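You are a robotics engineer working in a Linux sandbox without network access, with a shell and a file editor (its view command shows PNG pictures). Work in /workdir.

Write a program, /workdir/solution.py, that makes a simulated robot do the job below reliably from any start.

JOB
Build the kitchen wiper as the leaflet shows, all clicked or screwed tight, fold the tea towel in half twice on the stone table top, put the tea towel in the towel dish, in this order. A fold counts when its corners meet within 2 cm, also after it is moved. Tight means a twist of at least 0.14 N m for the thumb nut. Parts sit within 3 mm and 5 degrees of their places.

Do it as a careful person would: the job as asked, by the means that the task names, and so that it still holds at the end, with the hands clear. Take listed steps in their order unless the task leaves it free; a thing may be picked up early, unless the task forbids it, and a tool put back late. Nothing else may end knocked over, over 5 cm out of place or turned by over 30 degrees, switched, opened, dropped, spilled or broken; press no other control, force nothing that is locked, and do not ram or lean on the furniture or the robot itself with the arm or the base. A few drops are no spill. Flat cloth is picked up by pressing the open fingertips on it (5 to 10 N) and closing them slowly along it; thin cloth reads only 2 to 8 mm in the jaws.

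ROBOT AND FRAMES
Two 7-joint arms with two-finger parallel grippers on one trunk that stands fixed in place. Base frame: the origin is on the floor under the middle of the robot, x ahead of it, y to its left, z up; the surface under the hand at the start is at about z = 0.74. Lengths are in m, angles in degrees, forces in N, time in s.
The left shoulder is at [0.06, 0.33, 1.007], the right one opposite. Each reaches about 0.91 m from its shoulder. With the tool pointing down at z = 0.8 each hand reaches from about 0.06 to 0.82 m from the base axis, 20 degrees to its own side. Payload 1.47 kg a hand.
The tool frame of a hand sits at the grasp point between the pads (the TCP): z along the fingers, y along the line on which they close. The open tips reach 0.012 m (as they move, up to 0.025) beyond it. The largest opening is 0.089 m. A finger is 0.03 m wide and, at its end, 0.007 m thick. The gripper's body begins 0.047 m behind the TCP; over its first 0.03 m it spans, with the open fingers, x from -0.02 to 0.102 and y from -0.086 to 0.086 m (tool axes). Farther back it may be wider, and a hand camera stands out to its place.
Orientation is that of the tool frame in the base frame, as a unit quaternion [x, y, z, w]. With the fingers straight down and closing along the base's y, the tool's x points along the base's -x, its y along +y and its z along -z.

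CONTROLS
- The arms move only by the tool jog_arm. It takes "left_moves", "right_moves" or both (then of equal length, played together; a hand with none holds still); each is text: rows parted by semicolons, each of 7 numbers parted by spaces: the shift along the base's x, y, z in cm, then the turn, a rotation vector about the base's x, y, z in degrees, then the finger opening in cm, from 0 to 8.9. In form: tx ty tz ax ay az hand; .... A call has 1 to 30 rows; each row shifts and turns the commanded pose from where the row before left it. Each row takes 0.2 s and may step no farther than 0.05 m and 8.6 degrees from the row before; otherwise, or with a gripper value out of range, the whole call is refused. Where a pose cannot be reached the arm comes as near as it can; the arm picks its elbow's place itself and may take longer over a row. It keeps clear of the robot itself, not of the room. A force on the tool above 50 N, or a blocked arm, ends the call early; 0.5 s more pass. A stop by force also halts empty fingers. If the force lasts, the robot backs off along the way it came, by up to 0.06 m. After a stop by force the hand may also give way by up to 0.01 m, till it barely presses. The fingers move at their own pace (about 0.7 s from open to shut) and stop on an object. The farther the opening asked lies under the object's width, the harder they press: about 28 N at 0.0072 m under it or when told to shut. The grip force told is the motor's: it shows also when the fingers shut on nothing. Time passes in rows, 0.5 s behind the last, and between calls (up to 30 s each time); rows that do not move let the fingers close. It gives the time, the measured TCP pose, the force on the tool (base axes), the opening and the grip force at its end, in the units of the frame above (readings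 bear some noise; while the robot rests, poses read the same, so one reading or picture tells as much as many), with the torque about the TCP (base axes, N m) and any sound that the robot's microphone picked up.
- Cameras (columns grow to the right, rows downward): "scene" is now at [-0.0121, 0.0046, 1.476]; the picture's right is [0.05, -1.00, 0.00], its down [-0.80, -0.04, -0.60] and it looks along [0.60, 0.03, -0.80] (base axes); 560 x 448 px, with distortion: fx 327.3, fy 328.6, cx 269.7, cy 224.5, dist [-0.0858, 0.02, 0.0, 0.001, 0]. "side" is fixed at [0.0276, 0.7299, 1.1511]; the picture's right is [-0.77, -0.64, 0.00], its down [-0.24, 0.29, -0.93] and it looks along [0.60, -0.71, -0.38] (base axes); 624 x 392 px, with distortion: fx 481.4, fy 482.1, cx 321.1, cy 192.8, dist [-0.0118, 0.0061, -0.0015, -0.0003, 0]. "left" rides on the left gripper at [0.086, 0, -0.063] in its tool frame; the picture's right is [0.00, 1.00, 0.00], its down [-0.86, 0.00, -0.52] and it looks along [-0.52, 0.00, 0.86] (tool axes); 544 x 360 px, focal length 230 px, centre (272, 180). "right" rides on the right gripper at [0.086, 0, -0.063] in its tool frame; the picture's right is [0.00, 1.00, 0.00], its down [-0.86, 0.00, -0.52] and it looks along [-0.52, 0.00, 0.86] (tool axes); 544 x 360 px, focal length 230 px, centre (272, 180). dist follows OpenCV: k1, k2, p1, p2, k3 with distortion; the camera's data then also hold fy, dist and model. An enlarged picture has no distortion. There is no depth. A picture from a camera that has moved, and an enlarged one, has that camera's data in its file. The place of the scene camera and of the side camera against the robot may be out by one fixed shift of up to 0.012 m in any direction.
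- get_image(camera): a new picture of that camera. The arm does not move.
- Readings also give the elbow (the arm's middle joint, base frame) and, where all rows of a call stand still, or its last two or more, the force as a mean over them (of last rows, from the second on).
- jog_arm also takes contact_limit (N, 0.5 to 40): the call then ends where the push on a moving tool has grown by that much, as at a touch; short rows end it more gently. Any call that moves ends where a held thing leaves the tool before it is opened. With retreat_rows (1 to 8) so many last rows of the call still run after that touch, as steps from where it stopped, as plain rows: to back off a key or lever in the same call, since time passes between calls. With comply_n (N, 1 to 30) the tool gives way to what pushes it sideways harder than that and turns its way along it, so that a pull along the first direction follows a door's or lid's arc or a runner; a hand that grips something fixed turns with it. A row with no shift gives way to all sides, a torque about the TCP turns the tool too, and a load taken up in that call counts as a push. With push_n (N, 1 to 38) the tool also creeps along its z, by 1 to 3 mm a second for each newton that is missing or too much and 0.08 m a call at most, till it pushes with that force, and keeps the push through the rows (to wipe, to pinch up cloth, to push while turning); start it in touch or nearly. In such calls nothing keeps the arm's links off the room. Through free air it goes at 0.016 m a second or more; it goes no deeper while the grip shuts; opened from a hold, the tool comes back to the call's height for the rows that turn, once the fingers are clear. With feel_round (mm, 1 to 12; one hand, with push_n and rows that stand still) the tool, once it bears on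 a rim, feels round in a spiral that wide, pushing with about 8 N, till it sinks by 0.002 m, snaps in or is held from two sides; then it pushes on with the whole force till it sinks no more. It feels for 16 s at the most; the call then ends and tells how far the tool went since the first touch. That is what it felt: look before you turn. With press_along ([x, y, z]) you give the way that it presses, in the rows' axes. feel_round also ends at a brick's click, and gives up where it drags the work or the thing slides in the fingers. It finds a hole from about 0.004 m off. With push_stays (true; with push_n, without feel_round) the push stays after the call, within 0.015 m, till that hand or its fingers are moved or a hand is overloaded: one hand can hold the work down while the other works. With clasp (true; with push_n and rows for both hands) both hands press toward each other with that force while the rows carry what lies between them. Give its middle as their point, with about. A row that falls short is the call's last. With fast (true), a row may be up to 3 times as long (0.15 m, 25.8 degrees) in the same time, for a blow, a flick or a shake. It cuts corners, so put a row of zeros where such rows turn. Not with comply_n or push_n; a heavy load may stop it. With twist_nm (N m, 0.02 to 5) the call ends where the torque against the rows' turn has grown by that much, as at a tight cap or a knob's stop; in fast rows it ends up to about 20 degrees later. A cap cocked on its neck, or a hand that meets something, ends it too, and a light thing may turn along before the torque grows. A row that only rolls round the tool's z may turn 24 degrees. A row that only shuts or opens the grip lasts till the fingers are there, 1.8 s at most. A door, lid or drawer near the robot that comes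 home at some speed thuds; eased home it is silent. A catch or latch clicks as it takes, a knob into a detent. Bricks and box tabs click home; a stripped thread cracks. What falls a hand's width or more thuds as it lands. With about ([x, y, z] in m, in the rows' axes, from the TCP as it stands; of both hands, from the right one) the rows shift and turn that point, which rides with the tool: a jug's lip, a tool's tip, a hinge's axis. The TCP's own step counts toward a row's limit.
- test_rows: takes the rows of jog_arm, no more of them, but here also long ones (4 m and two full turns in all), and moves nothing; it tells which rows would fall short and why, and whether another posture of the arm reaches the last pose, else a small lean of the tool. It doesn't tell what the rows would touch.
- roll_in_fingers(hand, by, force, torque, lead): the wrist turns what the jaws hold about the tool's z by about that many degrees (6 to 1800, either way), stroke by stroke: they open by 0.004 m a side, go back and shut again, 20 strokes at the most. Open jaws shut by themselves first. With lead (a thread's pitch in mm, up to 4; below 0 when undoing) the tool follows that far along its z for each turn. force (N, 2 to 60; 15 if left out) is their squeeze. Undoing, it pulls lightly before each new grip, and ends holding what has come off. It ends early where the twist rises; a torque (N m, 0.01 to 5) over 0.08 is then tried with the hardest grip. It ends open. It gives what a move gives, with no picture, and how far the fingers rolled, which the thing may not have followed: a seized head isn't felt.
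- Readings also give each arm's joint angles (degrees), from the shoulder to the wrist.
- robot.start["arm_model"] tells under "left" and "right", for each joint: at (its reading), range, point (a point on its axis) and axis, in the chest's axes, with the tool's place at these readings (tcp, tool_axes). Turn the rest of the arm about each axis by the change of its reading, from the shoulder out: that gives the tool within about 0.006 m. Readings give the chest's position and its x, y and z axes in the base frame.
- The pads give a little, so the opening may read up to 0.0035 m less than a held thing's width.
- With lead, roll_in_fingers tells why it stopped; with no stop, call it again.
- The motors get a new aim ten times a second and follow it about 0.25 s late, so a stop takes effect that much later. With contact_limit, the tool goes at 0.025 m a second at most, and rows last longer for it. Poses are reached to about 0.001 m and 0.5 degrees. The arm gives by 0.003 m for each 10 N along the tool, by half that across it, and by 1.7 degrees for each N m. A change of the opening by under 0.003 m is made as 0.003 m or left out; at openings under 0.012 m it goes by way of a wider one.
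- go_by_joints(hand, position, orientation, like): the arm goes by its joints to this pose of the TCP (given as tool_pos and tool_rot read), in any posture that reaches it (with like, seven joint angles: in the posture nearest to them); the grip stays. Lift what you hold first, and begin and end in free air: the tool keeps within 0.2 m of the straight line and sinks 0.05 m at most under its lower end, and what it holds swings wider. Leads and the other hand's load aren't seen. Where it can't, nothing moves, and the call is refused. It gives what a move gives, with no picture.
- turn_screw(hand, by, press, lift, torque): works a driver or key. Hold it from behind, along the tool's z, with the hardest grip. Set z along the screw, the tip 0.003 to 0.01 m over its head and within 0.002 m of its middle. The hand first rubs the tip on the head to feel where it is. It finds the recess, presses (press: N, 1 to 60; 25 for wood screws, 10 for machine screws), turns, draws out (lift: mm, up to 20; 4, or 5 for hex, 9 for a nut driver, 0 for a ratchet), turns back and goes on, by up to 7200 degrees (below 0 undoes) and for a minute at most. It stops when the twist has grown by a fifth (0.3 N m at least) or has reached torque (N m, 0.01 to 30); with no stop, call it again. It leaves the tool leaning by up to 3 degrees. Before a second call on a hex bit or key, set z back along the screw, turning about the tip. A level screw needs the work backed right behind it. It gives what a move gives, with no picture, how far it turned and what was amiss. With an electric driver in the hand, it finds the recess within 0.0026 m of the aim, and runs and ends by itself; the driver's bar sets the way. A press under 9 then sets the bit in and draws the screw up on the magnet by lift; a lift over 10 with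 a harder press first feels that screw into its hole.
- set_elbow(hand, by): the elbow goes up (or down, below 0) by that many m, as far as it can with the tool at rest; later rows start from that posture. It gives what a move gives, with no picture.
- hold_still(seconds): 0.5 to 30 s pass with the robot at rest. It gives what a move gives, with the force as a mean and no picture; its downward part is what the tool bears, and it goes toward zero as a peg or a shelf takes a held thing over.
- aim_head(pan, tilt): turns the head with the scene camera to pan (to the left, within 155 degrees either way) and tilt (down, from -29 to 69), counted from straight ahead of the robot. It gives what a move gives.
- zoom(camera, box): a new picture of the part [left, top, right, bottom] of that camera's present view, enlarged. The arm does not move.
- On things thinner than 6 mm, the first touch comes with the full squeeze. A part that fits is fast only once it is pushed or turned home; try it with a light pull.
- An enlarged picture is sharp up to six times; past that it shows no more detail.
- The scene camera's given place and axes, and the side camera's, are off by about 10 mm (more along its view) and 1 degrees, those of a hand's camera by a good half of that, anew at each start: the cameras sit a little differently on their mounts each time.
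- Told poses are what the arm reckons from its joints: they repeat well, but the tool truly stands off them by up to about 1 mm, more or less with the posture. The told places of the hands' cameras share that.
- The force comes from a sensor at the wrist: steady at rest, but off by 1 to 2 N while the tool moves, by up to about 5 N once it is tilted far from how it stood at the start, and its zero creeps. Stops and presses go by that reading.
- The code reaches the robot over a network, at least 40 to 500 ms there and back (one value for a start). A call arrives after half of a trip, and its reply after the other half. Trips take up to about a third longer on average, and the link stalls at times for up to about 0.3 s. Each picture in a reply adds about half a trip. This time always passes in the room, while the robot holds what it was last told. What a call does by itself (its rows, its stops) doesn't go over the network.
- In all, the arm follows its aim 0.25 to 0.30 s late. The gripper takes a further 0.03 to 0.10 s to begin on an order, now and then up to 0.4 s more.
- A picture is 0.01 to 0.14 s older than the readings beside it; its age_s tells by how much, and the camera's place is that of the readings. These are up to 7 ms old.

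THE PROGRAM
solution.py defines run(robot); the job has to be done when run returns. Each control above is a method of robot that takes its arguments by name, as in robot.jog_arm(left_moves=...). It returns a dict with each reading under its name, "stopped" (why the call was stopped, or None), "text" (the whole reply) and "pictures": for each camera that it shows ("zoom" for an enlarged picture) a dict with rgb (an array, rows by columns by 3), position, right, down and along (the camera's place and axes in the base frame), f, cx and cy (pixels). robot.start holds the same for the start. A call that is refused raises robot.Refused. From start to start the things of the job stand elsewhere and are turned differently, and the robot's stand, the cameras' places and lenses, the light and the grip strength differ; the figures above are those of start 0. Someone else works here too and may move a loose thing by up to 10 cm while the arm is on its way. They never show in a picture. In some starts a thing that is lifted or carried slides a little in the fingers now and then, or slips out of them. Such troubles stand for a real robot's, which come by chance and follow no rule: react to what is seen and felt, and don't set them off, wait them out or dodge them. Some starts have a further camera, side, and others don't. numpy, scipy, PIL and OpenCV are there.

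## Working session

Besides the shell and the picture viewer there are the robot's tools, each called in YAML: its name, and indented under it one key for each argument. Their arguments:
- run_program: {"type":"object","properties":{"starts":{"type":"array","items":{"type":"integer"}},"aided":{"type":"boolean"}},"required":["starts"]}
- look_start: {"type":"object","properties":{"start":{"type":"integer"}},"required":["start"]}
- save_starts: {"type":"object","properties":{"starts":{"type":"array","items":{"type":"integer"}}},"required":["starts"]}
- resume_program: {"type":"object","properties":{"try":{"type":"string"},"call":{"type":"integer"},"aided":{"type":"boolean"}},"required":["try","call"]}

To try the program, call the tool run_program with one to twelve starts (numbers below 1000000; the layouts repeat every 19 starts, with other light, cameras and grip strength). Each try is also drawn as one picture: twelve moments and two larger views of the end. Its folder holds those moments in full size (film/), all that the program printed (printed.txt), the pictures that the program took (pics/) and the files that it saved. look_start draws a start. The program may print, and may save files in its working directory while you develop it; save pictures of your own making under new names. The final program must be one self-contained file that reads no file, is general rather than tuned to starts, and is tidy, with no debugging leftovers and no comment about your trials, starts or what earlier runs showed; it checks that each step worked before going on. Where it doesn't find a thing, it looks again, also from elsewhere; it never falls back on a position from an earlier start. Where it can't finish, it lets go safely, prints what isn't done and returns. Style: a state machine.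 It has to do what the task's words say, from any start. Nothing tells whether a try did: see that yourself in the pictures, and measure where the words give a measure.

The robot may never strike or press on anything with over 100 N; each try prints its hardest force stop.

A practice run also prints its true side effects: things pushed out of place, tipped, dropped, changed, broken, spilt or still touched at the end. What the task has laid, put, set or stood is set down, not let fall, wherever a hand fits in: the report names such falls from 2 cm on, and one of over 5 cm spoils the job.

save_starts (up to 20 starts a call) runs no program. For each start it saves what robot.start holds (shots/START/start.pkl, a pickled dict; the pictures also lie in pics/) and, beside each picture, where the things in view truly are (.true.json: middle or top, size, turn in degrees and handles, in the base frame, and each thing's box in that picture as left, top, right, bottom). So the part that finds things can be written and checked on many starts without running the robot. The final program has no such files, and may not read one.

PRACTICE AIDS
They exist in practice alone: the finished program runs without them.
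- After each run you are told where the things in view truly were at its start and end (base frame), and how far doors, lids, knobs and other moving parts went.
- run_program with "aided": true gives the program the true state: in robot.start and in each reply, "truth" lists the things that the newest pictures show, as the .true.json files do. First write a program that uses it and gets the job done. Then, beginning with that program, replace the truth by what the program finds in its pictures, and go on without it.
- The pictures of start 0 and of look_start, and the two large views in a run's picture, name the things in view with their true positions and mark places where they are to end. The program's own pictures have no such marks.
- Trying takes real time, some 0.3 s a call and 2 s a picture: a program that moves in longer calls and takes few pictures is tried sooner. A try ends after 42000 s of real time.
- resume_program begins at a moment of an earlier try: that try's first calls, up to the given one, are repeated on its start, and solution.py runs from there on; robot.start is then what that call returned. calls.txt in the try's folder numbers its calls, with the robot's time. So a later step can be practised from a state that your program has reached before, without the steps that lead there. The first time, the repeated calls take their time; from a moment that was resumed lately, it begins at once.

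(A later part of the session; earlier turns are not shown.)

```bash
cd /workdir && ls dev && wc -l dev/p*.py dev/x*.py
```

```text
g1.pkl
g2.pkl
geo.pkl
geo1.py
geo2.py
geo3.py
geo4.py
kin.py
lg.sh
lib.py
mk.sh
mont.py
p0_head.py
p1_motion.py
p2_vision.py
p3_parts.py
p4_bench.py
p5_hands.py
p6_wiper.py
p8_survey.py
p9_job.py
sub.py
t_a.py
t_b.py
t_c.py
t_d.py
t_det.py
t_e.py
t_env.py
t_f.py
t_g.py
t_h.py
t_h2.py
t_i.py
t_j.py
t_site.py
t_tw0.py
x1.py
x2.py
x3.py
x4.py
x5.py
x6.py
x7.py
x8.py
x_base.py
xdev.py
xe.py
xh.py
xj.py
xt.py
   100 dev/p0_head.py
   212 dev/p1_motion.py
   248 dev/p2_vision.py
   394 dev/p3_parts.py
   198 dev/p4_bench.py
   234 dev/p5_hands.py
   331 dev/p6_wiper.py
    86 dev/p8_survey.py
   148 dev/p9_job.py
    25 dev/x1.py
    22 dev/x2.py
    35 dev/x3.py
    13 dev/x4.py
    22 dev/x5.py
    35 dev/x6.py
    19 dev/x7.py
    16 dev/x8.py
    40 dev/x_base.py
    52 dev/xdev.py
    19 dev/xe.py
    11 dev/xh.py
    18 dev/xj.py
    37 dev/xt.py
  2315 total
```

```bash
cd /workdir/dev && cat p0_head.py p1_motion.py
```

```text
"""Build the kitchen wiper, fold the tea towel twice and put it in the towel dish."""
import enum
import functools
import itertools
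import math
import re
from dataclasses import dataclass, field, replace

import cv2
import numpy as np
from scipy import ndimage, optimize, spatial
from scipy.spatial.transform import Rotation

TABLE_Z = 0.74
MM = 0.001
UP = np.array([0.0, 0.0, 1.0])


class Setback(Exception):
    """A step did not work; the state machine may look again and repeat it."""


class Lost(Setback):
    """A part is not where it should be."""


def unit(vector):
    vector = np.asarray(vector, float)
    return vector / max(np.linalg.norm(vector), 1e-12)


def distance(a, b):
    """Distance of two points as seen from above."""
    return math.hypot(a[0] - b[0], a[1] - b[1])


def wrap(angle, period=360.0):
    return (angle + period / 2) % period - period / 2


def heading(angle):
    return np.array([math.cos(math.radians(angle)), math.sin(math.radians(angle)), 0.0])


def bearing(vector):
    return math.degrees(math.atan2(vector[1], vector[0]))


def at_height(point, z):
    return np.array([point[0], point[1], z])


def turn_z(angle):
    return Rotation.from_euler("z", angle, degrees=True).as_matrix()


def turn_by(rotation_vector):
    return Rotation.from_rotvec(rotation_vector, degrees=True).as_matrix()


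def rotation_vector(matrix):
    return Rotation.from_matrix(matrix).as_rotvec(degrees=True)


@dataclass(frozen=True)
class Frame:
    """Place and axes of a thing, a tool or a camera."""

    pos: np.ndarray
    axes: np.ndarray = field(default_factory=lambda: np.eye(3))

    @classmethod
    def level(cls, pos, yaw=0.0):
        return cls(np.array(pos, float), turn_z(yaw))

    @property
    def yaw(self):
        return bearing(self.axes[:, 0])

    @property
    def tilt(self):
        return math.degrees(math.acos(min(1.0, abs(self.axes[2, 2]))))

    def world(self, points):
        return np.asarray(points, float) @ self.axes.T + self.pos

    def local(self, points):
        return (np.asarray(points, float) - self.pos) @ self.axes

    def inverse(self):
        return Frame(-self.pos @ self.axes, self.axes.T)

    def shifted(self, shift):
        return Frame(self.pos + shift, self.axes)

    def raised(self, height):
        return self.shifted(height * UP)

    def __matmul__(self, other):
        return Frame(self.world(other.pos), self.axes @ other.axes)


# ---------------------------------------------------------------- arms

FINGERS_DOWN = np.diag([-1.0, 1.0, -1.0])
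WIDE_OPEN = 0.089
CAMERA_IN_TOOL = np.array([0.086, 0.0, -0.063])
ROW_SHIFT, ROW_TURN, MAX_ROWS = 0.045, 8.0, 30
ROLL_MARGIN = 28.0
GIVE, STRETCH = 0.00047, 0.00012  # m for each N of a push: along the fingers, and outwards


def tool_frame(pos, yaw, lean=(0.0, 0.0, 0.0)):
    """Fingers down, the hand camera looking along `yaw`, then leant by a rotation vector."""
    return Frame(np.array(pos, float), turn_by(lean) @ turn_z(yaw) @ FINGERS_DOWN)


def yaw_and_lean(tool):
    fingers = tool.axes[:, 2]
    lean = unit(np.cross(-UP, fingers)) * math.degrees(math.acos(np.clip(-fingers[2], -1, 1)))
    return bearing(-(turn_by(-lean) @ tool.axes)[:, 0]), lean


def lean_towards(direction, angle):
    """The lean that points the fingers this far out of the vertical, along a bearing."""
    return angle * heading(direction - 90.0)


def tip_length(opening):
    """How far the fingertips reach beyond the tool's grasp point."""
    return np.interp(opening, [0.0, 0.016, 0.03, 0.048, 0.07, 0.089],
                     [0.0247, 0.025, 0.0246, 0.023, 0.0186, 0.0122])


class Arm:
    """One arm with its gripper. It keeps track of the pose that it was last told."""

    def __init__(self, body, side):
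        self.body, self.side = body, side
        self.model = {key: np.array(value, float)
                      for key, value in body.robot.start["arm_model"][side].items()}
        self.chest = Frame(np.array(body.readings["chest position"], float),
                           np.array(body.readings["chest axes"], float).T)
        self.shoulder = self.chest.world(self.model["point"][0])
        self.aim = self.pose
        self.opening = min(self.width, WIDE_OPEN)

    def reading(self, name):
        return self.body.readings[f"{self.side}_{name}"]

    @property
    def pose(self):
        return Frame(np.array(self.reading("tool_pos"), float),
                     Rotation.from_quat(self.reading("tool_rot")).as_matrix())

    @property
    def width(self):
        return self.reading("grip_width")

    @property
    def holds_something(self):
        return self.reading("finger_force") > 4 and self.width > MM

    @property
    def force(self):
        return np.array(self.reading("contact_force"), float)

    def azimuth(self, point):
        return bearing(np.asarray(point) - self.shoulder)

    def roll(self, tool):
        """The hand's yaw against the arm's direction; the wrist cannot turn through 0."""
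        return (yaw_and_lean(tool)[0] - self.azimuth(tool.world([0, 0, -0.25]))) % 360.0

    def spare_reach(self, tool):
        """How much farther the arm could stretch at this pose; below 0 it cannot take it."""
        if not ROLL_MARGIN <= self.roll(tool) <= 360.0 - ROLL_MARGIN:
            return -1.0
        fingers = tool.axes[:, 2]
        to_wrist = tool.pos - 0.247 * fingers - self.shoulder
        along = to_wrist @ fingers
        across = np.linalg.norm(to_wrist - along * fingers) - 0.076
        return 0.648 - math.hypot(along, across)

    def poses_between(self, start, goal, step):
        (yaw, lean), (goal_yaw, goal_lean) = yaw_and_lean(start), yaw_and_lean(goal)
        turn = wrap(goal_yaw - yaw)
        turn += 360.0 * round((self.roll(goal) - self.roll(start) - turn) / 360.0)
        angle = math.hypot(turn, np.linalg.norm(goal_lean - lean)) * (1 + start.tilt / 200)
        count = max(1, math.ceil(np.linalg.norm(goal.pos - start.pos) / step),
                    math.ceil(angle / ROW_TURN))
        return [tool_frame(start.pos + t * (goal.pos - start.pos), yaw + t * turn,
                           lean + t * (goal_lean - lean))
                for t in np.arange(1, count + 1) / count]

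    def path(self, goals, step=ROW_SHIFT):
        """Poses, a row apart, through the goals; each goal is held for a row."""
        poses = [self.aim]
        for goal in goals:
            poses += self.poses_between(poses[-1], goal, step) + [goal]
        return poses[1:-1]

    def rows(self, poses):
        text = []
        for before, after in zip([self.aim] + poses, poses):
            numbers = [*100 * (after.pos - before.pos),
                       *rotation_vector(after.axes @ before.axes.T), 100 * self.opening]
            text.append(" ".join(f"{number:.4f}" for number in numbers))
        return "; ".join(text)

    def move(self, *goals, step=ROW_SHIFT, opening=None, **options):
        if opening is not None:
            self.opening = min(opening, WIDE_OPEN)
        return self.body.play({self: self.path(goals, step)}, **options)

    def stay(self, rows=1, opening=None, **options):
        if opening is not None:
            self.opening = min(opening, WIDE_OPEN)
        return self.body.play({self: [self.aim] * rows}, **options)

    def has_arrived(self):
        """After a move through free air: whether the hand is where it was sent."""
        pose = self.pose
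        arrived = np.linalg.norm(pose.pos - self.aim.pos) < 0.006
        share = 0.3 if arrived else 1.0
        self.aim = Frame(self.aim.pos + share * (pose.pos - self.aim.pos),
                         turn_by(share * rotation_vector(pose.axes @ self.aim.axes.T)) @ self.aim.axes)
        return arrived

    def reach(self, *goals, **options):
        """Move through free air, and insist on arriving."""
        if self.move(*goals, **options)["stopped"] or not self.has_arrived():
            raise Setback(f"the {self.side} hand did not get where it was sent")

    def lower(self, goal, limit, step=0.005):
        """Go towards the goal until a touch; returns the height that is left."""
        self.move(goal, step=step, contact_limit=limit)
        return self.pose.pos[2] - goal.pos[2]

    def come_down_to(self, goal):
        """Descend to the goal and make up for what the joints' friction keeps it off."""
        self.reach(goal, step=0.006)
        pose = self.pose
        self.move(Frame(2 * goal.pos - at_height(pose.pos, goal.pos[2]), goal.axes @ pose.axes.T @ goal.axes))

    def drawn_in(self, force):
        """The shift that makes up for how the arm stretches outwards when it pushes down."""
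        return -STRETCH * force * heading(self.azimuth(self.aim.pos))

    def push(self, force, before=0.0, rows=3, **options):
        """Raise the push along the fingers to this force."""
        poses = [self.aim.shifted(self.drawn_in(force - before) * row / rows) for row in range(1, rows + 1)]
        return self.body.play({self: poses}, push_n=force, **options)

    def spin(self, angle, rate=23.0, **options):
        """Roll about the fingers, clockwise as seen from above, by `rate` degrees a row."""
        turns = np.linspace(0, angle, math.ceil(abs(angle) / rate) + 1)[1:] if angle else [0.0]
        return self.body.play({self: [self.aim @ Frame.level([0, 0, 0], turn) for turn in turns]}, **options)

    def back_off(self, height):
        """Rise from a push, which leaves the commanded pose an unknown way under the tool."""
        goal = self.pose.raised(height)
        self.move(self.aim.raised(height))
        self.aim = self.pose
        if goal.pos[2] - self.pose.pos[2] > 3 * MM:
            self.move(goal)

    def take_posture(self, goal):
        """Go to the goal by the joints, into the posture with the elbow up."""
        sign = self.model["axis"][0][2]
        roll = self.roll(goal) - 180.0
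        like = [sign * self.azimuth(goal.pos), 0.0, 0.0, 120.0, 0.0, 60.0, -sign * roll]
        self.body.call("go_by_joints", hand=self.side, position=goal.pos.tolist(), like=like,
                       orientation=Rotation.from_matrix(goal.axes).as_quat().tolist())
        self.aim = goal if np.linalg.norm(self.pose.pos - goal.pos) < 3 * MM else self.pose


class Body:
    """The robot's controls and its latest readings."""

    def __init__(self, robot):
        self.robot = robot
        self.readings = dict(robot.start)
        self.sounds = []
        self.left, self.right = Arm(self, "left"), Arm(self, "right")
        self.arms = (self.left, self.right)

    def other(self, arm):
        return self.right if arm is self.left else self.left

    def call(self, control, **arguments):
        try:
            reply = getattr(self.robot, control)(**arguments)
        except self.robot.Refused as refusal:
            raise Setback(f"{control} was refused: {refusal}") from refusal
        self.readings.update(reply)
        self.sounds += re.findall("heard: (.*)", reply["text"])
        return reply

    def play(self, paths, **options):
        """Play a list of poses for one arm or for both, until its end or a stop."""
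        length = max(map(len, paths.values()))
        paths = {arm: poses + poses[-1:] * (length - len(poses)) for arm, poses in paths.items()}
        for first in range(0, length, MAX_ROWS):
            parts = {arm: poses[first:first + MAX_ROWS] for arm, poses in paths.items()}
            moves = {f"{arm.side}_moves": arm.rows(poses) for arm, poses in parts.items()}
            reply = self.call("jog_arm", **moves, **options)
            for arm, poses in parts.items():
                arm.aim = arm.pose if reply["stopped"] or "push_n" in options else poses[-1]
            if reply["stopped"]:
                break
        return reply
```

```bash
cd /workdir/dev && cat mk.sh xdev.py xj.py xt.py xe.py
```

```text
#!/bin/bash
# mk.sh files... ; CK=path embeds a checkpoint
cd /workdir/dev; cat p[0-9]*.py "$@" > ../solution.py
if [ $# -gt 0 ]; then if [ -n "$CK" ]; then echo "CK='$(base64 -w0 /workdir/runs/$CK)'" >> ../solution.py; else echo "CK=None" >> ../solution.py; fi; fi
python3 -m py_compile ../solution.py


# ---- dev wrapper
import pickle, sys, io, base64, types, re, time
np.set_printoptions(precision=4,suppress=True,linewidth=200)
def truth(b,name): return [t for t in b.readings.get('truth',[]) if t['name']==name]
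def extra(r):
    t=' | '.join(l for l in r['text'].split('\n') if not any(l.startswith(k) for k in('left_','right_','chest','head pan','time_s','truth')) and 'joints allow' not in l)
    return t.replace('the force on the tool changed by as much as was asked; the commanded pose now lies on the row\'s line, as far along as the tool got','TOUCH')
COUNT=[0]
LOG=open('log.txt','w')
def log(*a):
    print(*a,file=LOG); LOG.flush()
_call=Body.call
def _logged(self,control,**k):
    r=_call(self,control,**k)
    self.count=COUNT[0]=getattr(self,'count',0)+1
    if control in('zoom','get_image'):
        log(self.count,control,k.get('camera'),k.get('box')); return r
    sides=[s for s in('left','right') if s+'_moves' in k or k.get('hand')==s]
    o={a:b for a,b in k.items() if not a.endswith('_moves') and a not in('hand','like','orientation','position')}
    for s in sides:
        a=getattr(self,s); y,l=yaw_and_lean(a.pose)
        log(self.count,'t%.1f'%r['time_s'],control[:4],s[0],k.get(s+'_moves','').count(';')+1,o or '',a.pose.pos,'y%.1f l%.1f'%(y,np.linalg.norm(l)),'F',a.force.round(1),'Tz',a.reading('torque')[2],'g',a.width,a.reading('finger_force'),extra(r))
    return r
Body.call=_logged
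_fit=fit_shape
def draw(view,items,name):
    im=np.clip(view.colour*140,0,255).astype(np.uint8); im=cv2.resize(im,None,fx=1.5,fy=1.5,interpolation=cv2.INTER_CUBIC)
    for shape,frame,*bl in items:
        for p in view.outline(shape,frame,*bl)[3]:
            cv2.circle(im,tuple(np.round(((p+0.5)*1.5-0.5)*8).astype(int).tolist()),6,(0,255,0),-1,cv2.LINE_AA,3)
    cv2.imwrite(name,im[...,::-1])
def _kinds(): return {**{'k%d'%i:k for i,k in enumerate(KINDS)},**{'w%d'%i:k for i,k in enumerate(WORK_KINDS) if i},**{'s%d'%i:k for i,k in enumerate(SEATS)}}
def _module():
    m=types.ModuleType(__name__); m.__dict__.update(globals()); sys.modules[__name__]=m
def save(obj,body,tag=''):
    _module(); ids={id(v):k for k,v in _kinds().items()}; ids[id(body.robot)]='robot'
    class P(pickle.Pickler):
        def persistent_id(s,o): return ids.get(id(o))
    body.readings.pop('pictures',None)
    with open('ck%04d.pkl'%body.count,'wb') as f: P(f).dump(obj)
    log('CHECKPOINT',body.count,tag)
def load(path,robot):
    _module(); table={**_kinds(),'robot':robot}
    class U(pickle.Unpickler):
        def persistent_load(s,k): return table[k]
    return U(io.BytesIO(base64.b64decode(path))).load()
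def report(b,bench):
    for p in bench.things:
        t=[t for t in truth(b,p.kind.name) if distance(t['centre'],p.middle)<0.04]
        log('  ',p.kind.name,p.frame.pos,round(p.frame.yaw,1),round(p.merit,2),[(x['centre'],x['yaw'],x['tilt']) for x in t])
import traceback
def _wrap(name):
    f=getattr(Job,name)
    def g(self):
        if name in CKS and hasattr(self.body,'count'): save(self,self.body,name)
        log('STATE',name,self.builder.step,self.part.kind.name if self.part and name in('shift_part','take_part') else '')
        try: r=f(self)
        except Setback as e:
            log('SETBACK',e); raise
        if name in('survey','recover'): report(self.body,self.bench)
        return r
    setattr(Job,name,g)
CKS=('plan','recover','spread_towel','fold_towel','stow_towel','set_wiper_aside')
for _s in State:
    if hasattr(Job,_s.name.lower()): _wrap(_s.name.lower())
def run(robot):
    job=load(CK,robot) if CK else Job(robot)
    job.run()


# ---- towel experiments
def tw(b):
    r=b.call('get_image',camera='scene'); t=truth(b,'tea towel')
    if not t: log('no truth'); return None
    t=t[0]; c=np.array(t['own_corners']); log('TOWEL',c.tolist(),{k:v for k,v in t.items() if k not in('own_corners','name','box')}); return c
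SHOT=[0]
def snap(b,tag,p=None,half=0.3):
    SHOT[0]+=1
    pic=b.call('get_image',camera='scene')['pictures']['scene']
    if p is not None:
        v=View(pic); u=v.project(np.array(p)); w=half*v.focal/v.camera.local(np.array(p))[2]; h=w*.8
        u=np.clip(u,[w,h],v.size-[w,h]); pic=b.call('zoom',camera='scene',box=[round(u[0]-w),round(u[1]-h),round(u[0]+w),round(u[1]+h)])['pictures']['zoom']
    cv2.imwrite('s%02d_%s.png'%(SHOT[0],tag),np.asarray(pic['rgb'])[...,2::-1])
    t=truth(b,'tea towel')
    if t: log('TOWEL',tag,t[0]['own_corners'],{k:v for k,v in t[0].items() if k not in('own_corners','name','box')}); return np.array(t[0]['own_corners'])
def hsnap(job,arm,tag,p,margin=0.05):
    SHOT[0]+=1; v=job.hands.eyes[arm].look([p],margin); cv2.imwrite('s%02d_%s.png'%(SHOT[0],tag),v.rgb[...,::-1].astype(np.uint8)); return v
def pinch(arm,p,yaw,opening=0.03,force=7,lean=(0,0,0)):
    arm.reach(tool_frame(at_height(arm.aim.pos,max(0.84,arm.aim.pos[2])),*yaw_and_lean(arm.aim)),tool_frame(at_height(p,0.84),yaw,lean),tool_frame(at_height(p,0.79),yaw,lean),opening=opening)
    arm.lower(tool_frame(at_height(p,0.758),yaw,lean),3)
    arm.push(force)
    arm.stay(3,opening=opening/2,push_n=force)
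    arm.stay(3,opening=0.0,push_n=force)
    arm.back_off(0.012)
def both(b,pairs,step=0.02,**o):
    L,R=b.left,b.right; ps={L:[],R:[]}; last={L:L.aim,R:R.aim}
    for l,r in pairs:
        n=max(len(a.poses_between(last[a],g,step)) for a,g in((L,l),(R,r)))
        for a,g in((L,l),(R,r)):
            (y0,l0),(y1,l1)=yaw_and_lean(last[a]),yaw_and_lean(g)
            ps[a]+=[tool_frame(last[a].pos+t*(g.pos-last[a].pos),y0+t*wrap(y1-y0),l0+t*(l1-l0)) for t in np.arange(1,n+1)/n]; last[a]=g
    return b.play(ps,**o)
def hold_pair(mid,width,yaw=0):
    d=heading(yaw+90)*width/2; mid=np.array(mid,float)
    return tool_frame(mid+d,yaw-90),tool_frame(mid-d,yaw+90)
def run(robot):
    job=load(CK,robot); b=job.body; L,R=b.arms; job.bench.left_end=0.62
    job.builder.set_aside(); job.hands.park(L); save(job,b,'aside')
    c=snap(b,'start',(0.5,-0.1,0.74))
    along=unit(c[3]-c[2]); inward=np.array([-along[1],along[0],0]); yaw=bearing(inward)+180
    pl=c[3]-0.02*along+0.02*inward; pr=c[2]+0.02*along+0.02*inward
    pinch(R,pr,yaw+90); hsnap(job,R,'pinchR',R.pose.pos-0.03*UP)
    pinch(L,pl,yaw-90); hsnap(job,L,'pinchL',L.pose.pos-0.03*UP)
    w=distance(pl,pr); m=(pl+pr)/2
    both(b,[hold_pair(at_height(m,0.85),w,yaw),hold_pair([0.55,-0.1,1.0],w,yaw/2),hold_pair([0.55,0,1.12],w)])
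    snap(b,'hang',(0.55,0,0.9))
    for k in (0.01,0.02,0.03):
        both(b,[hold_pair([0.55,0,1.12],w+k)]); b.play({L:[L.aim]*3,R:[R.aim]*3})
    w+=0.015
    both(b,[hold_pair([0.62,0,1.09],w),hold_pair([0.58,0,1.03],w)]); snap(b,'touch',(0.55,0,0.85))
    both(b,[hold_pair([0.42,0,0.87],w)]); snap(b,'lay',(0.5,0,0.74))
    both(b,[hold_pair([0.33,0,0.785],w),hold_pair([0.29,0,0.772],w)]); snap(b,'laid',(0.45,0,0.74))
    L.opening=R.opening=0.03; b.play({L:[L.aim]*2,R:[R.aim]*2})
    both(b,[hold_pair([0.29,0,0.86],w),hold_pair([0.33,0,1.0],0.7)]); snap(b,'free',(0.45,0,0.74)); save(job,b,'flat')
```

```bash
cd /workdir/dev && cat p2_vision.py p4_bench.py
```

```text
# ---------------------------------------------------------------- pictures and outlines

CAMERA_AXES = np.array([[0.0, -0.8565, -0.5162], [1.0, 0.0, 0.0], [0.0, -0.5162, 0.8565]])
NOMINAL_MOUNT = Frame(CAMERA_IN_TOOL, CAMERA_AXES)
NO_ERROR = Frame(np.zeros(3))

# Mixes of red, green and blue that are high on a part and low round it. The table is (1, 1, 1).
RED, YELLOW, BLUE = (1.0, -1.0, 0.0), (0.5, 0.5, -1.0), (-1.2, 0.0, 2.0)
BRIGHT, DARK, STEEL = (0.33, 0.34, 0.33), (-0.33, -0.34, -0.33), (-1.0, 1.0, 0.0)


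def ring(radius, z, x=0.0, y=0.0, count=32):
    """Points of a level circle; lengths in mm."""
    angles = np.linspace(0, 2 * np.pi, count, endpoint=False)
    return np.c_[x + radius * np.cos(angles), y + radius * np.sin(angles), np.full(count, z)] * MM


def turned(profile, x=0.0, y=0.0, count=32):
    """A convex solid of revolution from (radius, height) pairs in mm."""
    return np.vstack([ring(radius, z, x, y, count) for radius, z in profile])


def block(xs, ys, zs):
    """The corners of a box; lengths in mm."""
    return np.array(list(itertools.product(xs, ys, zs)), float) * MM


def gripper_blocks(opening):
    """Boxes round the fingers, their links and the gripper's body, in the tool frame."""
    half, tip = opening / 2 / MM, tip_length(opening) / MM
    blocks = [block((-40, 38), (-45, 45), (-120, -62))]
    for side in (-1, 1):
        blocks.append(block((-16, 16), (side * half, side * (half + 9)), (tip - 60, tip)))
        blocks.append(block((-17, 17), (side * (half + 4), side * (half + 30)), (-70, tip - 40)))
    return blocks


@dataclass
class Shape:
    """Convex solids whose outline shows in a picture, holes in them, and solids that only hide.

    `details` are shapes of another colour on it; they help to place it but need not be seen.
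    `play` is how far its pieces may stand off one another.
    """

    solids: list
    mixes: tuple
    holes: list = field(default_factory=list)
    blinds: list = field(default_factory=list)
    details: list = field(default_factory=list)
    play: float = 0.0

    @property
    def points(self):
        return np.vstack(self.solids + self.holes)


def inside_convex(polygon, points, margin):
    """Which points lie in a counter-clockwise convex polygon that is grown by the margin."""
    edges = np.roll(polygon, -1, axis=0) - polygon
    normals = np.c_[edges[:, 1], -edges[:, 0]] / (np.hypot(*edges.T)[:, None] + 1e-9)
    return (points @ normals.T - (polygon * normals).sum(axis=1)).max(axis=1) < margin


def hull_order(pixels):
    return cv2.convexHull(pixels.astype(np.float32), returnPoints=False)[:, 0]


class View:
    """A picture with its camera's geometry and with colours relative to the table top."""

    def __init__(self, picture, error=NO_ERROR, opening=None, white=None):
        axes = np.array([picture[axis] for axis in ("right", "down", "along")], float).T
        self.told = Frame(np.array(picture["position"], float),
                          Rotation.from_matrix(axes).as_matrix())
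        self.camera = self.told @ error
        self.focal = float(picture["f"])
        self.centre = np.array([picture["cx"], picture["cy"]], float) - 0.5
        self.rgb = np.asarray(picture["rgb"])[..., :3].astype(np.float32)
        self.size = np.array(self.rgb.shape[1::-1])
        self.tool = self.told @ NOMINAL_MOUNT.inverse()
        self.blinds = [] if opening is None else [self.tool.world(points)
                                                  for points in gripper_blocks(opening)]
        self.picture, self.opening = picture, opening
        self.white = self.table_colour() if white is None else white
        self.colour = self.rgb / self.white

    def table_colour(self):
        pixels = cv2.blur(self.rgb, (5, 5))[::4, ::4].reshape(-1, 3) + 1.0
        red, green, blue = pixels.T
        stone = (abs(red / green - 1.05) < 0.14) & (abs(blue / green - 0.89) < 0.13) & (green > 60)
        if stone.mean() < 0.02:
            return np.array([135.0, 130.0, 118.0], np.float32)
        return np.median(pixels[stone], axis=0)

    def project(self, points, camera=None):
        local = (camera or self.camera).local(points)
        return self.centre + self.focal * local[..., :2] / np.maximum(local[..., 2:], 0.005)

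    def rays(self, pixels):
        flat = (np.asarray(pixels, float) - self.centre) / self.focal
        return np.concatenate([flat, np.ones_like(flat[..., :1])], axis=-1) @ self.camera.axes.T

    def on_level(self, pixels, z):
        """Where the rays through these pixels meet a level plane."""
        rays = self.rays(pixels)
        return self.camera.pos + rays * (z - self.camera.pos[2]) / np.minimum(rays[..., 2:], -1e-3)

    def pixel_size(self, point):
        return self.camera.local(point)[2] / self.focal

    def hull(self, points):
        pixels = self.project(points)
        return pixels[hull_order(pixels)]

    def shows(self, pixels, blinds=(), border=2.0):
        """Which pixels lie in the picture and behind neither the gripper nor the blinds."""
        free = np.all((pixels > border) & (pixels < self.size - 1 - border), axis=1)
        for points in [*self.blinds, *blinds]:
            free &= ~inside_convex(self.hull(points), pixels, 3.0)
        return free

    def outline(self, shape, frame, blinds=(), count=260):
        """Points on a shape's visible outline, each as weights of two of the shape's points."""
        pieces = shape.solids + shape.holes
        pixels = self.project(frame.world(shape.points))
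        firsts = np.cumsum([0] + [len(piece) for piece in pieces])
        loops = [first + hull_order(pixels[first:last]) for first, last in zip(firsts, firsts[1:])]
        start = np.concatenate(loops)
        end = np.concatenate([np.roll(loop, -1) for loop in loops])
        owner = np.concatenate([np.full(len(loop), index) for index, loop in enumerate(loops)])
        edges = pixels[end] - pixels[start]
        lengths = np.hypot(*edges.T) + 1e-9
        marks = np.cumsum(lengths)
        along = np.arange(1.0, marks[-1], max(1.5, min(marks[-1] / count, 6.0)))
        edge = np.searchsorted(marks, along)
        share = (1 - (marks[edge] - along) / lengths[edge])[:, None]
        start, end, owner = start[edge], end[edge], owner[edge]
        normals = np.c_[edges[edge, 1], -edges[edge, 0]] / lengths[edge, None]
        normals[owner >= len(shape.solids)] *= -1
        places = self.project(frame.world(shape.points[start] * (1 - share)
                                          + shape.points[end] * share))
        keep = self.shows(places, [*blinds, *map(frame.world, shape.blinds)])
        for index, loop in enumerate(loops[:len(shape.solids)]):
            others = (owner != index) & (owner < len(shape.solids))
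            keep &= ~(others & inside_convex(pixels[loop], places, 1.0))
        return start[keep], end[keep], share[keep], places[keep], normals[keep]

    def edges_near(self, places, normals, mixes, reach):
        """Along each normal, the offset and the height of the best step out of the part."""
        blur = max(0.8, reach / 10)
        offsets = np.arange(-math.ceil(reach) - 1, math.ceil(reach) + 1.1, 0.5)
        grid = (places[:, None] + offsets[:, None] * normals[:, None]).astype(np.float32)
        profiles = cv2.remap(cv2.GaussianBlur(self.colour, (0, 0), blur), grid[..., 0],
                             grid[..., 1], cv2.INTER_LINEAR, borderMode=cv2.BORDER_REPLICATE)
        falls = (profiles[:, :-4] - profiles[:, 4:]) @ np.array(mixes).T
        falls, offsets = falls.max(axis=2) * (blur + 0.7), offsets[2:-2]
        best = np.argmax(falls[:, 1:-1] * (1 - 0.4 * (offsets[1:-1] / reach) ** 2), axis=1) + 1
        before, peak, after = (falls[np.arange(len(best)), best + k] for k in (-1, 0, 1))
        bend = np.minimum(before - 2 * peak + after, -1e-6)
        return offsets[best] + 0.5 * np.clip((before - after) / (2 * bend), -1, 1), peak


@dataclass
class Match:
    """Outline points of a shape and the edges that were found for them in one view."""

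    view: View
    points: np.ndarray
    normals: np.ndarray
    targets: np.ndarray
    sought: int
    pixel: float

    @classmethod
    def find(cls, view, shape, frame, reach, blinds=()):
        start, end, share, places, normals = view.outline(shape, frame, blinds)
        points = shape.points[start] * (1 - share) + shape.points[end] * share
        pixel = max(view.pixel_size(frame.world(shape.points.mean(axis=0))), 0.05 * MM)
        if len(points) == 0:
            return cls(view, points, normals, places, 0, pixel)
        offsets, heights = view.edges_near(places, normals, shape.mixes, max(reach / pixel, 2.0))
        clear = heights > 0.07
        targets = places + offsets[:, None] * normals
        return cls(view, points[clear], normals[clear], targets[clear], len(points), pixel)

    def misses(self, frame, camera=None):
        """How far the outline lies from the edges, in mm."""
        places = self.view.project(frame.world(self.points), camera)
        return ((places - self.targets) * self.normals).sum(axis=1) * self.pixel / MM

    def hits(self, frame, tolerance):
        return int(np.sum(abs(self.misses(frame)) < max(tolerance, 0.9 * self.pixel) / MM))


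def nudged(frame, change):
    """The frame shifted (mm) and turned (degrees) about its own origin, in the base's axes."""
    return Frame(frame.pos + np.asarray(change[:3]) * MM, turn_by(change[3:]) @ frame.axes)


ON_TABLE = (30.0, 30.0, 0.0, 0.0, 0.0, 20.0)


def fit_shape(shape, frame, views, freedom=ON_TABLE, reach=4 * MM, blinds=(), tolerance=0.45 * MM):
    """Move a shape until its outline lies on the edges; returns its frame and the share that fits.

    `freedom` is the expected error of the guess in x, y, z (mm) and about x, y, z (degrees).
    """
    freedom = np.array(freedom, float)
    free = freedom > 0
    guess, values = frame, np.zeros(free.sum())

    def placed(values):
        change = np.zeros(6)
        change[free] = values
        return nudged(guess, change)

    def residuals(values):
        frame = placed(values)
        return np.concatenate([match.misses(frame) for match in matches]
                              + [0.5 * values / freedom[free]])

    for span in np.geomspace(reach, 0.7 * MM + shape.play, 4):
        outlines = [Match.find(view, shape, frame, span, blinds) for view in views]
        if sum(len(match.points) for match in outlines) < 12:
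            return frame, 0.0
        matches = outlines + [Match.find(view, detail, frame, span, blinds)
                              for view in views for detail in shape.details]
        values = optimize.least_squares(residuals, values, loss="cauchy", max_nfev=25,
                                        f_scale=span / MM / 4).x
        frame = placed(values)
    return frame, sum(m.hits(frame, tolerance + shape.play) for m in outlines) / sum(m.sought for m in outlines)


def follow_shape(shape, frame, view, freedom=ON_TABLE, blinds=(), least_merit=0.6):
    """The frame of a known thing that may have moved a little, or None if it is not there."""
    best, best_merit = None, least_merit
    for slack in (1, 2.5, 6):
        found, merit = fit_shape(shape, frame, [view], slack * np.array(freedom), slack * 3.5 * MM, blinds, MM)
        if merit > best_merit:
            best, best_merit = found, merit + 0.03
        if merit > 0.85:
            break
    log("  follow", round(best_merit - 0.03, 2), slack, round(merit, 2), (found.pos - frame.pos) * 1000, rotation_vector(found.axes @ frame.axes.T).round(1))
    draw(view, [(shape, best or found, blinds)], f"look{COUNT[0]}.png")
    return best


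# ---------------------------------------------------------------- the table and its other things

TABLE_LOW, TABLE_HIGH = np.array([0.18, -0.80]), np.array([1.0, 0.72])
PARTS_LOW = np.array([0.18, -0.42])
LEAFLET_WIDTH, LEAFLET_HEIGHT = 0.42, 0.30


class Eye:
    """A hand camera, with what is known of its mount and of its colours."""

    def __init__(self, arm):
        self.arm, self.error, self.white = arm, NO_ERROR, None
        picture = arm.body.robot.start["pictures"][arm.side]
        self.size = np.array(np.shape(picture["rgb"])[1::-1], float)
        self.focal = float(picture["f"])

    def take(self, box):
        reply = self.arm.body.call("zoom", camera=self.arm.side, box=[round(side) for side in box])
        return View(reply["pictures"]["zoom"], self.error, self.arm.width, self.white)

    def look(self, points, margin=0.01):
        """An enlarged picture of the points and of a margin round them."""
        camera = self.arm.pose @ NOMINAL_MOUNT @ self.error
        offsets = block((-1, 1), (-1, 1), (0,)) / MM * margin
        local = camera.local((np.asarray(points)[:, None] + offsets).reshape(-1, 3))
        pixels = np.clip(self.size / 2 + self.focal * local[:, :2] / np.maximum(local[:, 2:], 0.01), 0, self.size)
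        half = self.size / 2 * max(0.17, *np.ptp(pixels, axis=0) / self.size)
        middle = np.clip((pixels.min(axis=0) + pixels.max(axis=0)) / 2, half, self.size - half)
        return self.take([*(middle - half), *(middle + half)])

    def look_round(self):
        """Three enlarged pictures that cover what the open fingers leave free."""
        boxes = ((0, 0, 0.55, 0.7), (0.45, 0, 1, 0.7), (0.22, 0.33, 0.78, 1))
        return [self.take(np.tile(self.size, 2) * box) for box in boxes]

    def corrected(self, views):
        return [View(view.picture, self.error, view.opening, self.white) for view in views]


def raised_points(views):
    """Points in space, from the features that two views from different places share."""
    sift, points = cv2.SIFT_create(contrastThreshold=0.02), []
    features = [sift.detectAndCompute(np.clip(view.colour[..., 1] * 140, 0, 255).astype(np.uint8), None)
                for view in views]
    for (a, (keys_a, codes_a)), (b, (keys_b, codes_b)) in itertools.combinations(zip(views, features), 2):
        base = b.camera.pos - a.camera.pos
        if np.linalg.norm(base) < 0.05 or min(len(keys_a), len(keys_b)) < 2:
            continue
        for best, second in cv2.BFMatcher().knnMatch(codes_a, codes_b, 2):
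            if best.distance < 0.8 * second.distance:
                ray_a, ray_b = a.rays(keys_a[best.queryIdx].pt), b.rays(keys_b[best.trainIdx].pt)
                depths = np.linalg.lstsq(np.c_[ray_a, -ray_b], base, rcond=None)[0]
                if depths.min() > 0.1 and np.linalg.norm(depths[0] * ray_a - depths[1] * ray_b - base) < 3 * MM:
                    points.append(a.camera.pos + depths[0] * ray_a)
    return np.reshape(points, (-1, 3))


@dataclass
class Leaflet:
    """The leaning sheet. Its frame lies on its lower edge, with x pointing away from the robot."""

    foot: Frame
    slope: float

    @classmethod
    def find(cls, views):
        points = raised_points(views) - TABLE_Z * UP
        points = points[(points[:, 2] > 0.03) & (points[:, 2] < 0.4) & (abs(points[:, 0] - 0.8) < 0.4)]
        if len(points) < 30:
            raise Setback("the leaflet was not found")
        terms = np.c_[np.ones(len(points)), points[:, 1:]]
        plane = [np.median(points[:, 0]), 0, 0]
        for scale in (0.02, 0.004):
            plane = optimize.least_squares(lambda plane: terms @ plane - points[:, 0], plane,
                                           loss="cauchy", f_scale=scale).x
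        y = np.median(points[abs(terms @ plane - points[:, 0]) < 4 * MM, 1])
        foot = Frame.level([plane[0] + plane[1] * y, y, TABLE_Z], -math.degrees(math.atan(plane[1])))
        return cls(foot, plane[2]).centred(views)

    def centred(self, views):
        """The same plane, with its middle between the edges where the sheet is brighter than the table."""
        step = 2 * MM
        across, up = np.meshgrid(np.arange(-0.36, 0.36, step), np.arange(0.006, 0.07, step))
        points = self.foot.world(np.stack([self.slope * up, across, up], axis=-1))
        rises = 0.0
        for view in views:
            pixels = view.project(points).astype(np.float32)
            light = cv2.remap(view.colour.min(axis=2), pixels[..., 0], pixels[..., 1], cv2.INTER_LINEAR)
            light[~view.shows(pixels.reshape(-1, 2)).reshape(up.shape)] = np.nan
            light = np.clip(light, 0.9, 1.3)
            rises = rises + np.nansum(light[:, 4:] - light[:, :-4], axis=0)
        width = round(LEAFLET_WIDTH / step)
        middle = across[0, 2 + np.argmax(rises[:-width] - rises[width:])] + LEAFLET_WIDTH / 2
        return Leaflet(Frame(self.foot.world([0, middle, 0]), self.foot.axes), self.slope)

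    def sheet(self, columns=2, rows=2):
        across, up = np.meshgrid(np.linspace(-0.52, 0.52, columns) * LEAFLET_WIDTH, np.linspace(0, LEAFLET_HEIGHT, rows))
        return self.foot.world(np.c_[self.slope * up.ravel(), across.ravel(), up.ravel()])

    def kept_away(self, pose, gap=0.16):
        """The pose, drawn back so far that the hand and its load can turn freely."""
        ahead, across, _ = self.foot.local(pose.pos)
        if abs(across) > LEAFLET_WIDTH / 2 + gap or ahead < -gap:
            return pose
        return pose.shifted(-(ahead + gap) * self.foot.axes[:, 0])


def table_edge(views, low, high, axis, inwards):
    """Where between two corners all views show the floor giving way to the top, going along an axis."""
    step, rises, counts = 2 * MM, 0.0, 0.0
    for view in views:
        plan = Plan(view, low, high, TABLE_Z, step)
        light, seen = (np.moveaxis(layer, axis, 0) for layer in (plan.raw.sum(axis=2), plan.seen.astype(np.uint8)))
        light = np.log(ndimage.uniform_filter1d(light, 25, axis=1) + 0.3)
        seen = ndimage.minimum_filter(seen, (7, 25))[2:-2]
        rises = rises + (np.clip(inwards * (light[4:] - light[:-4]), -0.12, 0.12) * seen).sum(axis=1)
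        counts = counts + seen.sum(axis=1)
    return low[axis] + step * (2 + int(np.argmax(rises / (counts + 200))))


def towel_mask(plan):
    """The green of the towel, together with the pale stripes in it."""
    green = cv2.morphologyEx(plan.mask("green").astype(np.uint8), cv2.MORPH_OPEN, disc(2 * MM / plan.step))
    green = np.any([np.zeros_like(green), *blobs(green, 0.00012 / plan.step ** 2)], axis=0)
    dull = plan.mask("dull") & (ndimage.distance_transform_edt(~green) < 0.025 / plan.step)
    cloth = cv2.morphologyEx((dull | green).astype(np.uint8), cv2.MORPH_CLOSE, disc(0.009 / plan.step))
    return np.any([np.zeros_like(dull), *blobs(ndimage.binary_fill_holes(cloth), 0.001 / plan.step ** 2)], axis=0)


def carved(views, mask_of, levels, blinds, step=4 * MM):
    """The points at these heights that lie within a thing's outline in nearly all views."""
    points = []
    for level in levels:
        plans = [Plan(view, TABLE_LOW, TABLE_HIGH, TABLE_Z + level, step, blinds) for view in views]
        inside = np.sum([mask_of(plan) & plan.seen for plan in plans], axis=0)
        seen = np.sum([plan.seen for plan in plans], axis=0)
        solid = cv2.morphologyEx(((inside >= 2) & (inside >= 0.8 * seen)).astype(np.uint8), cv2.MORPH_OPEN, disc(1))
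        patches = blobs(solid, 0.001 / step ** 2)
        if patches:
            points.append(plans[0].points(max(patches, key=np.sum)))
    return np.vstack([np.zeros((0, 3)), *points])


def dish_mask(plan):
    dark = cv2.morphologyEx((plan.mask("black") & ~towel_mask(plan)).astype(np.uint8), cv2.MORPH_OPEN, disc(2))
    return ndimage.binary_fill_holes(cv2.morphologyEx(dark, cv2.MORPH_CLOSE, disc(0.02 / plan.step)))


def merged(sightings, least_merit=0.8):
    """The parts that several views agree on, each where its closest views put it."""
    groups = []
    for part, pixel in sorted(sightings, key=lambda sighting: sighting[1] / sighting[0].merit ** 4):
        for group in groups:
            if group[0].kind is part.kind and distance(group[0].middle, part.middle) < 0.012:
                group.append(part)
                break
        else:
            groups.append([part])
    groups.sort(key=lambda group: (group[0].kind.is_round, -sum(part.merit - least_merit + 0.15 for part in group)))
    parts = []
    for group in groups:
        part = group[0]
        wanted = sum(other.kind is part.kind for other in parts) < part.kind.count
        if wanted and max(other.merit for other in group) > least_merit and not any(other.covers(part.middle) for other in parts):
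            parts.append(part)
    return parts


def gaps_to_boxes(points, boxes):
    """How far each point is from the nearest of the boxes, which are given by their corners."""
    return np.min([np.linalg.norm(np.maximum(np.maximum(box.min(axis=0) - points, points - box.max(axis=0)), 0), axis=1)
                   for box in boxes], axis=0)


class Bench:
    """What is known of the things on the table."""

    def __init__(self):
        self.parts = []
        self.work = None
        self.leaflet = None
        self.front = self.left_end = None
        self.towel = self.dish = np.zeros((0, 3))

    @property
    def things(self):
        return self.parts + ([self.work] if self.work else [])

    @property
    def blinds(self):
        return [self.leaflet.sheet()]

    def obstacles(self, *ignored, sheet=True, towel=True):
        """Points on the tops of everything that stands on the table."""
        return np.vstack([self.dish] + [self.towel] * towel + [self.leaflet.sheet(60, 45)] * sheet
                         + [part.tops for part in self.things if part not in ignored])
```

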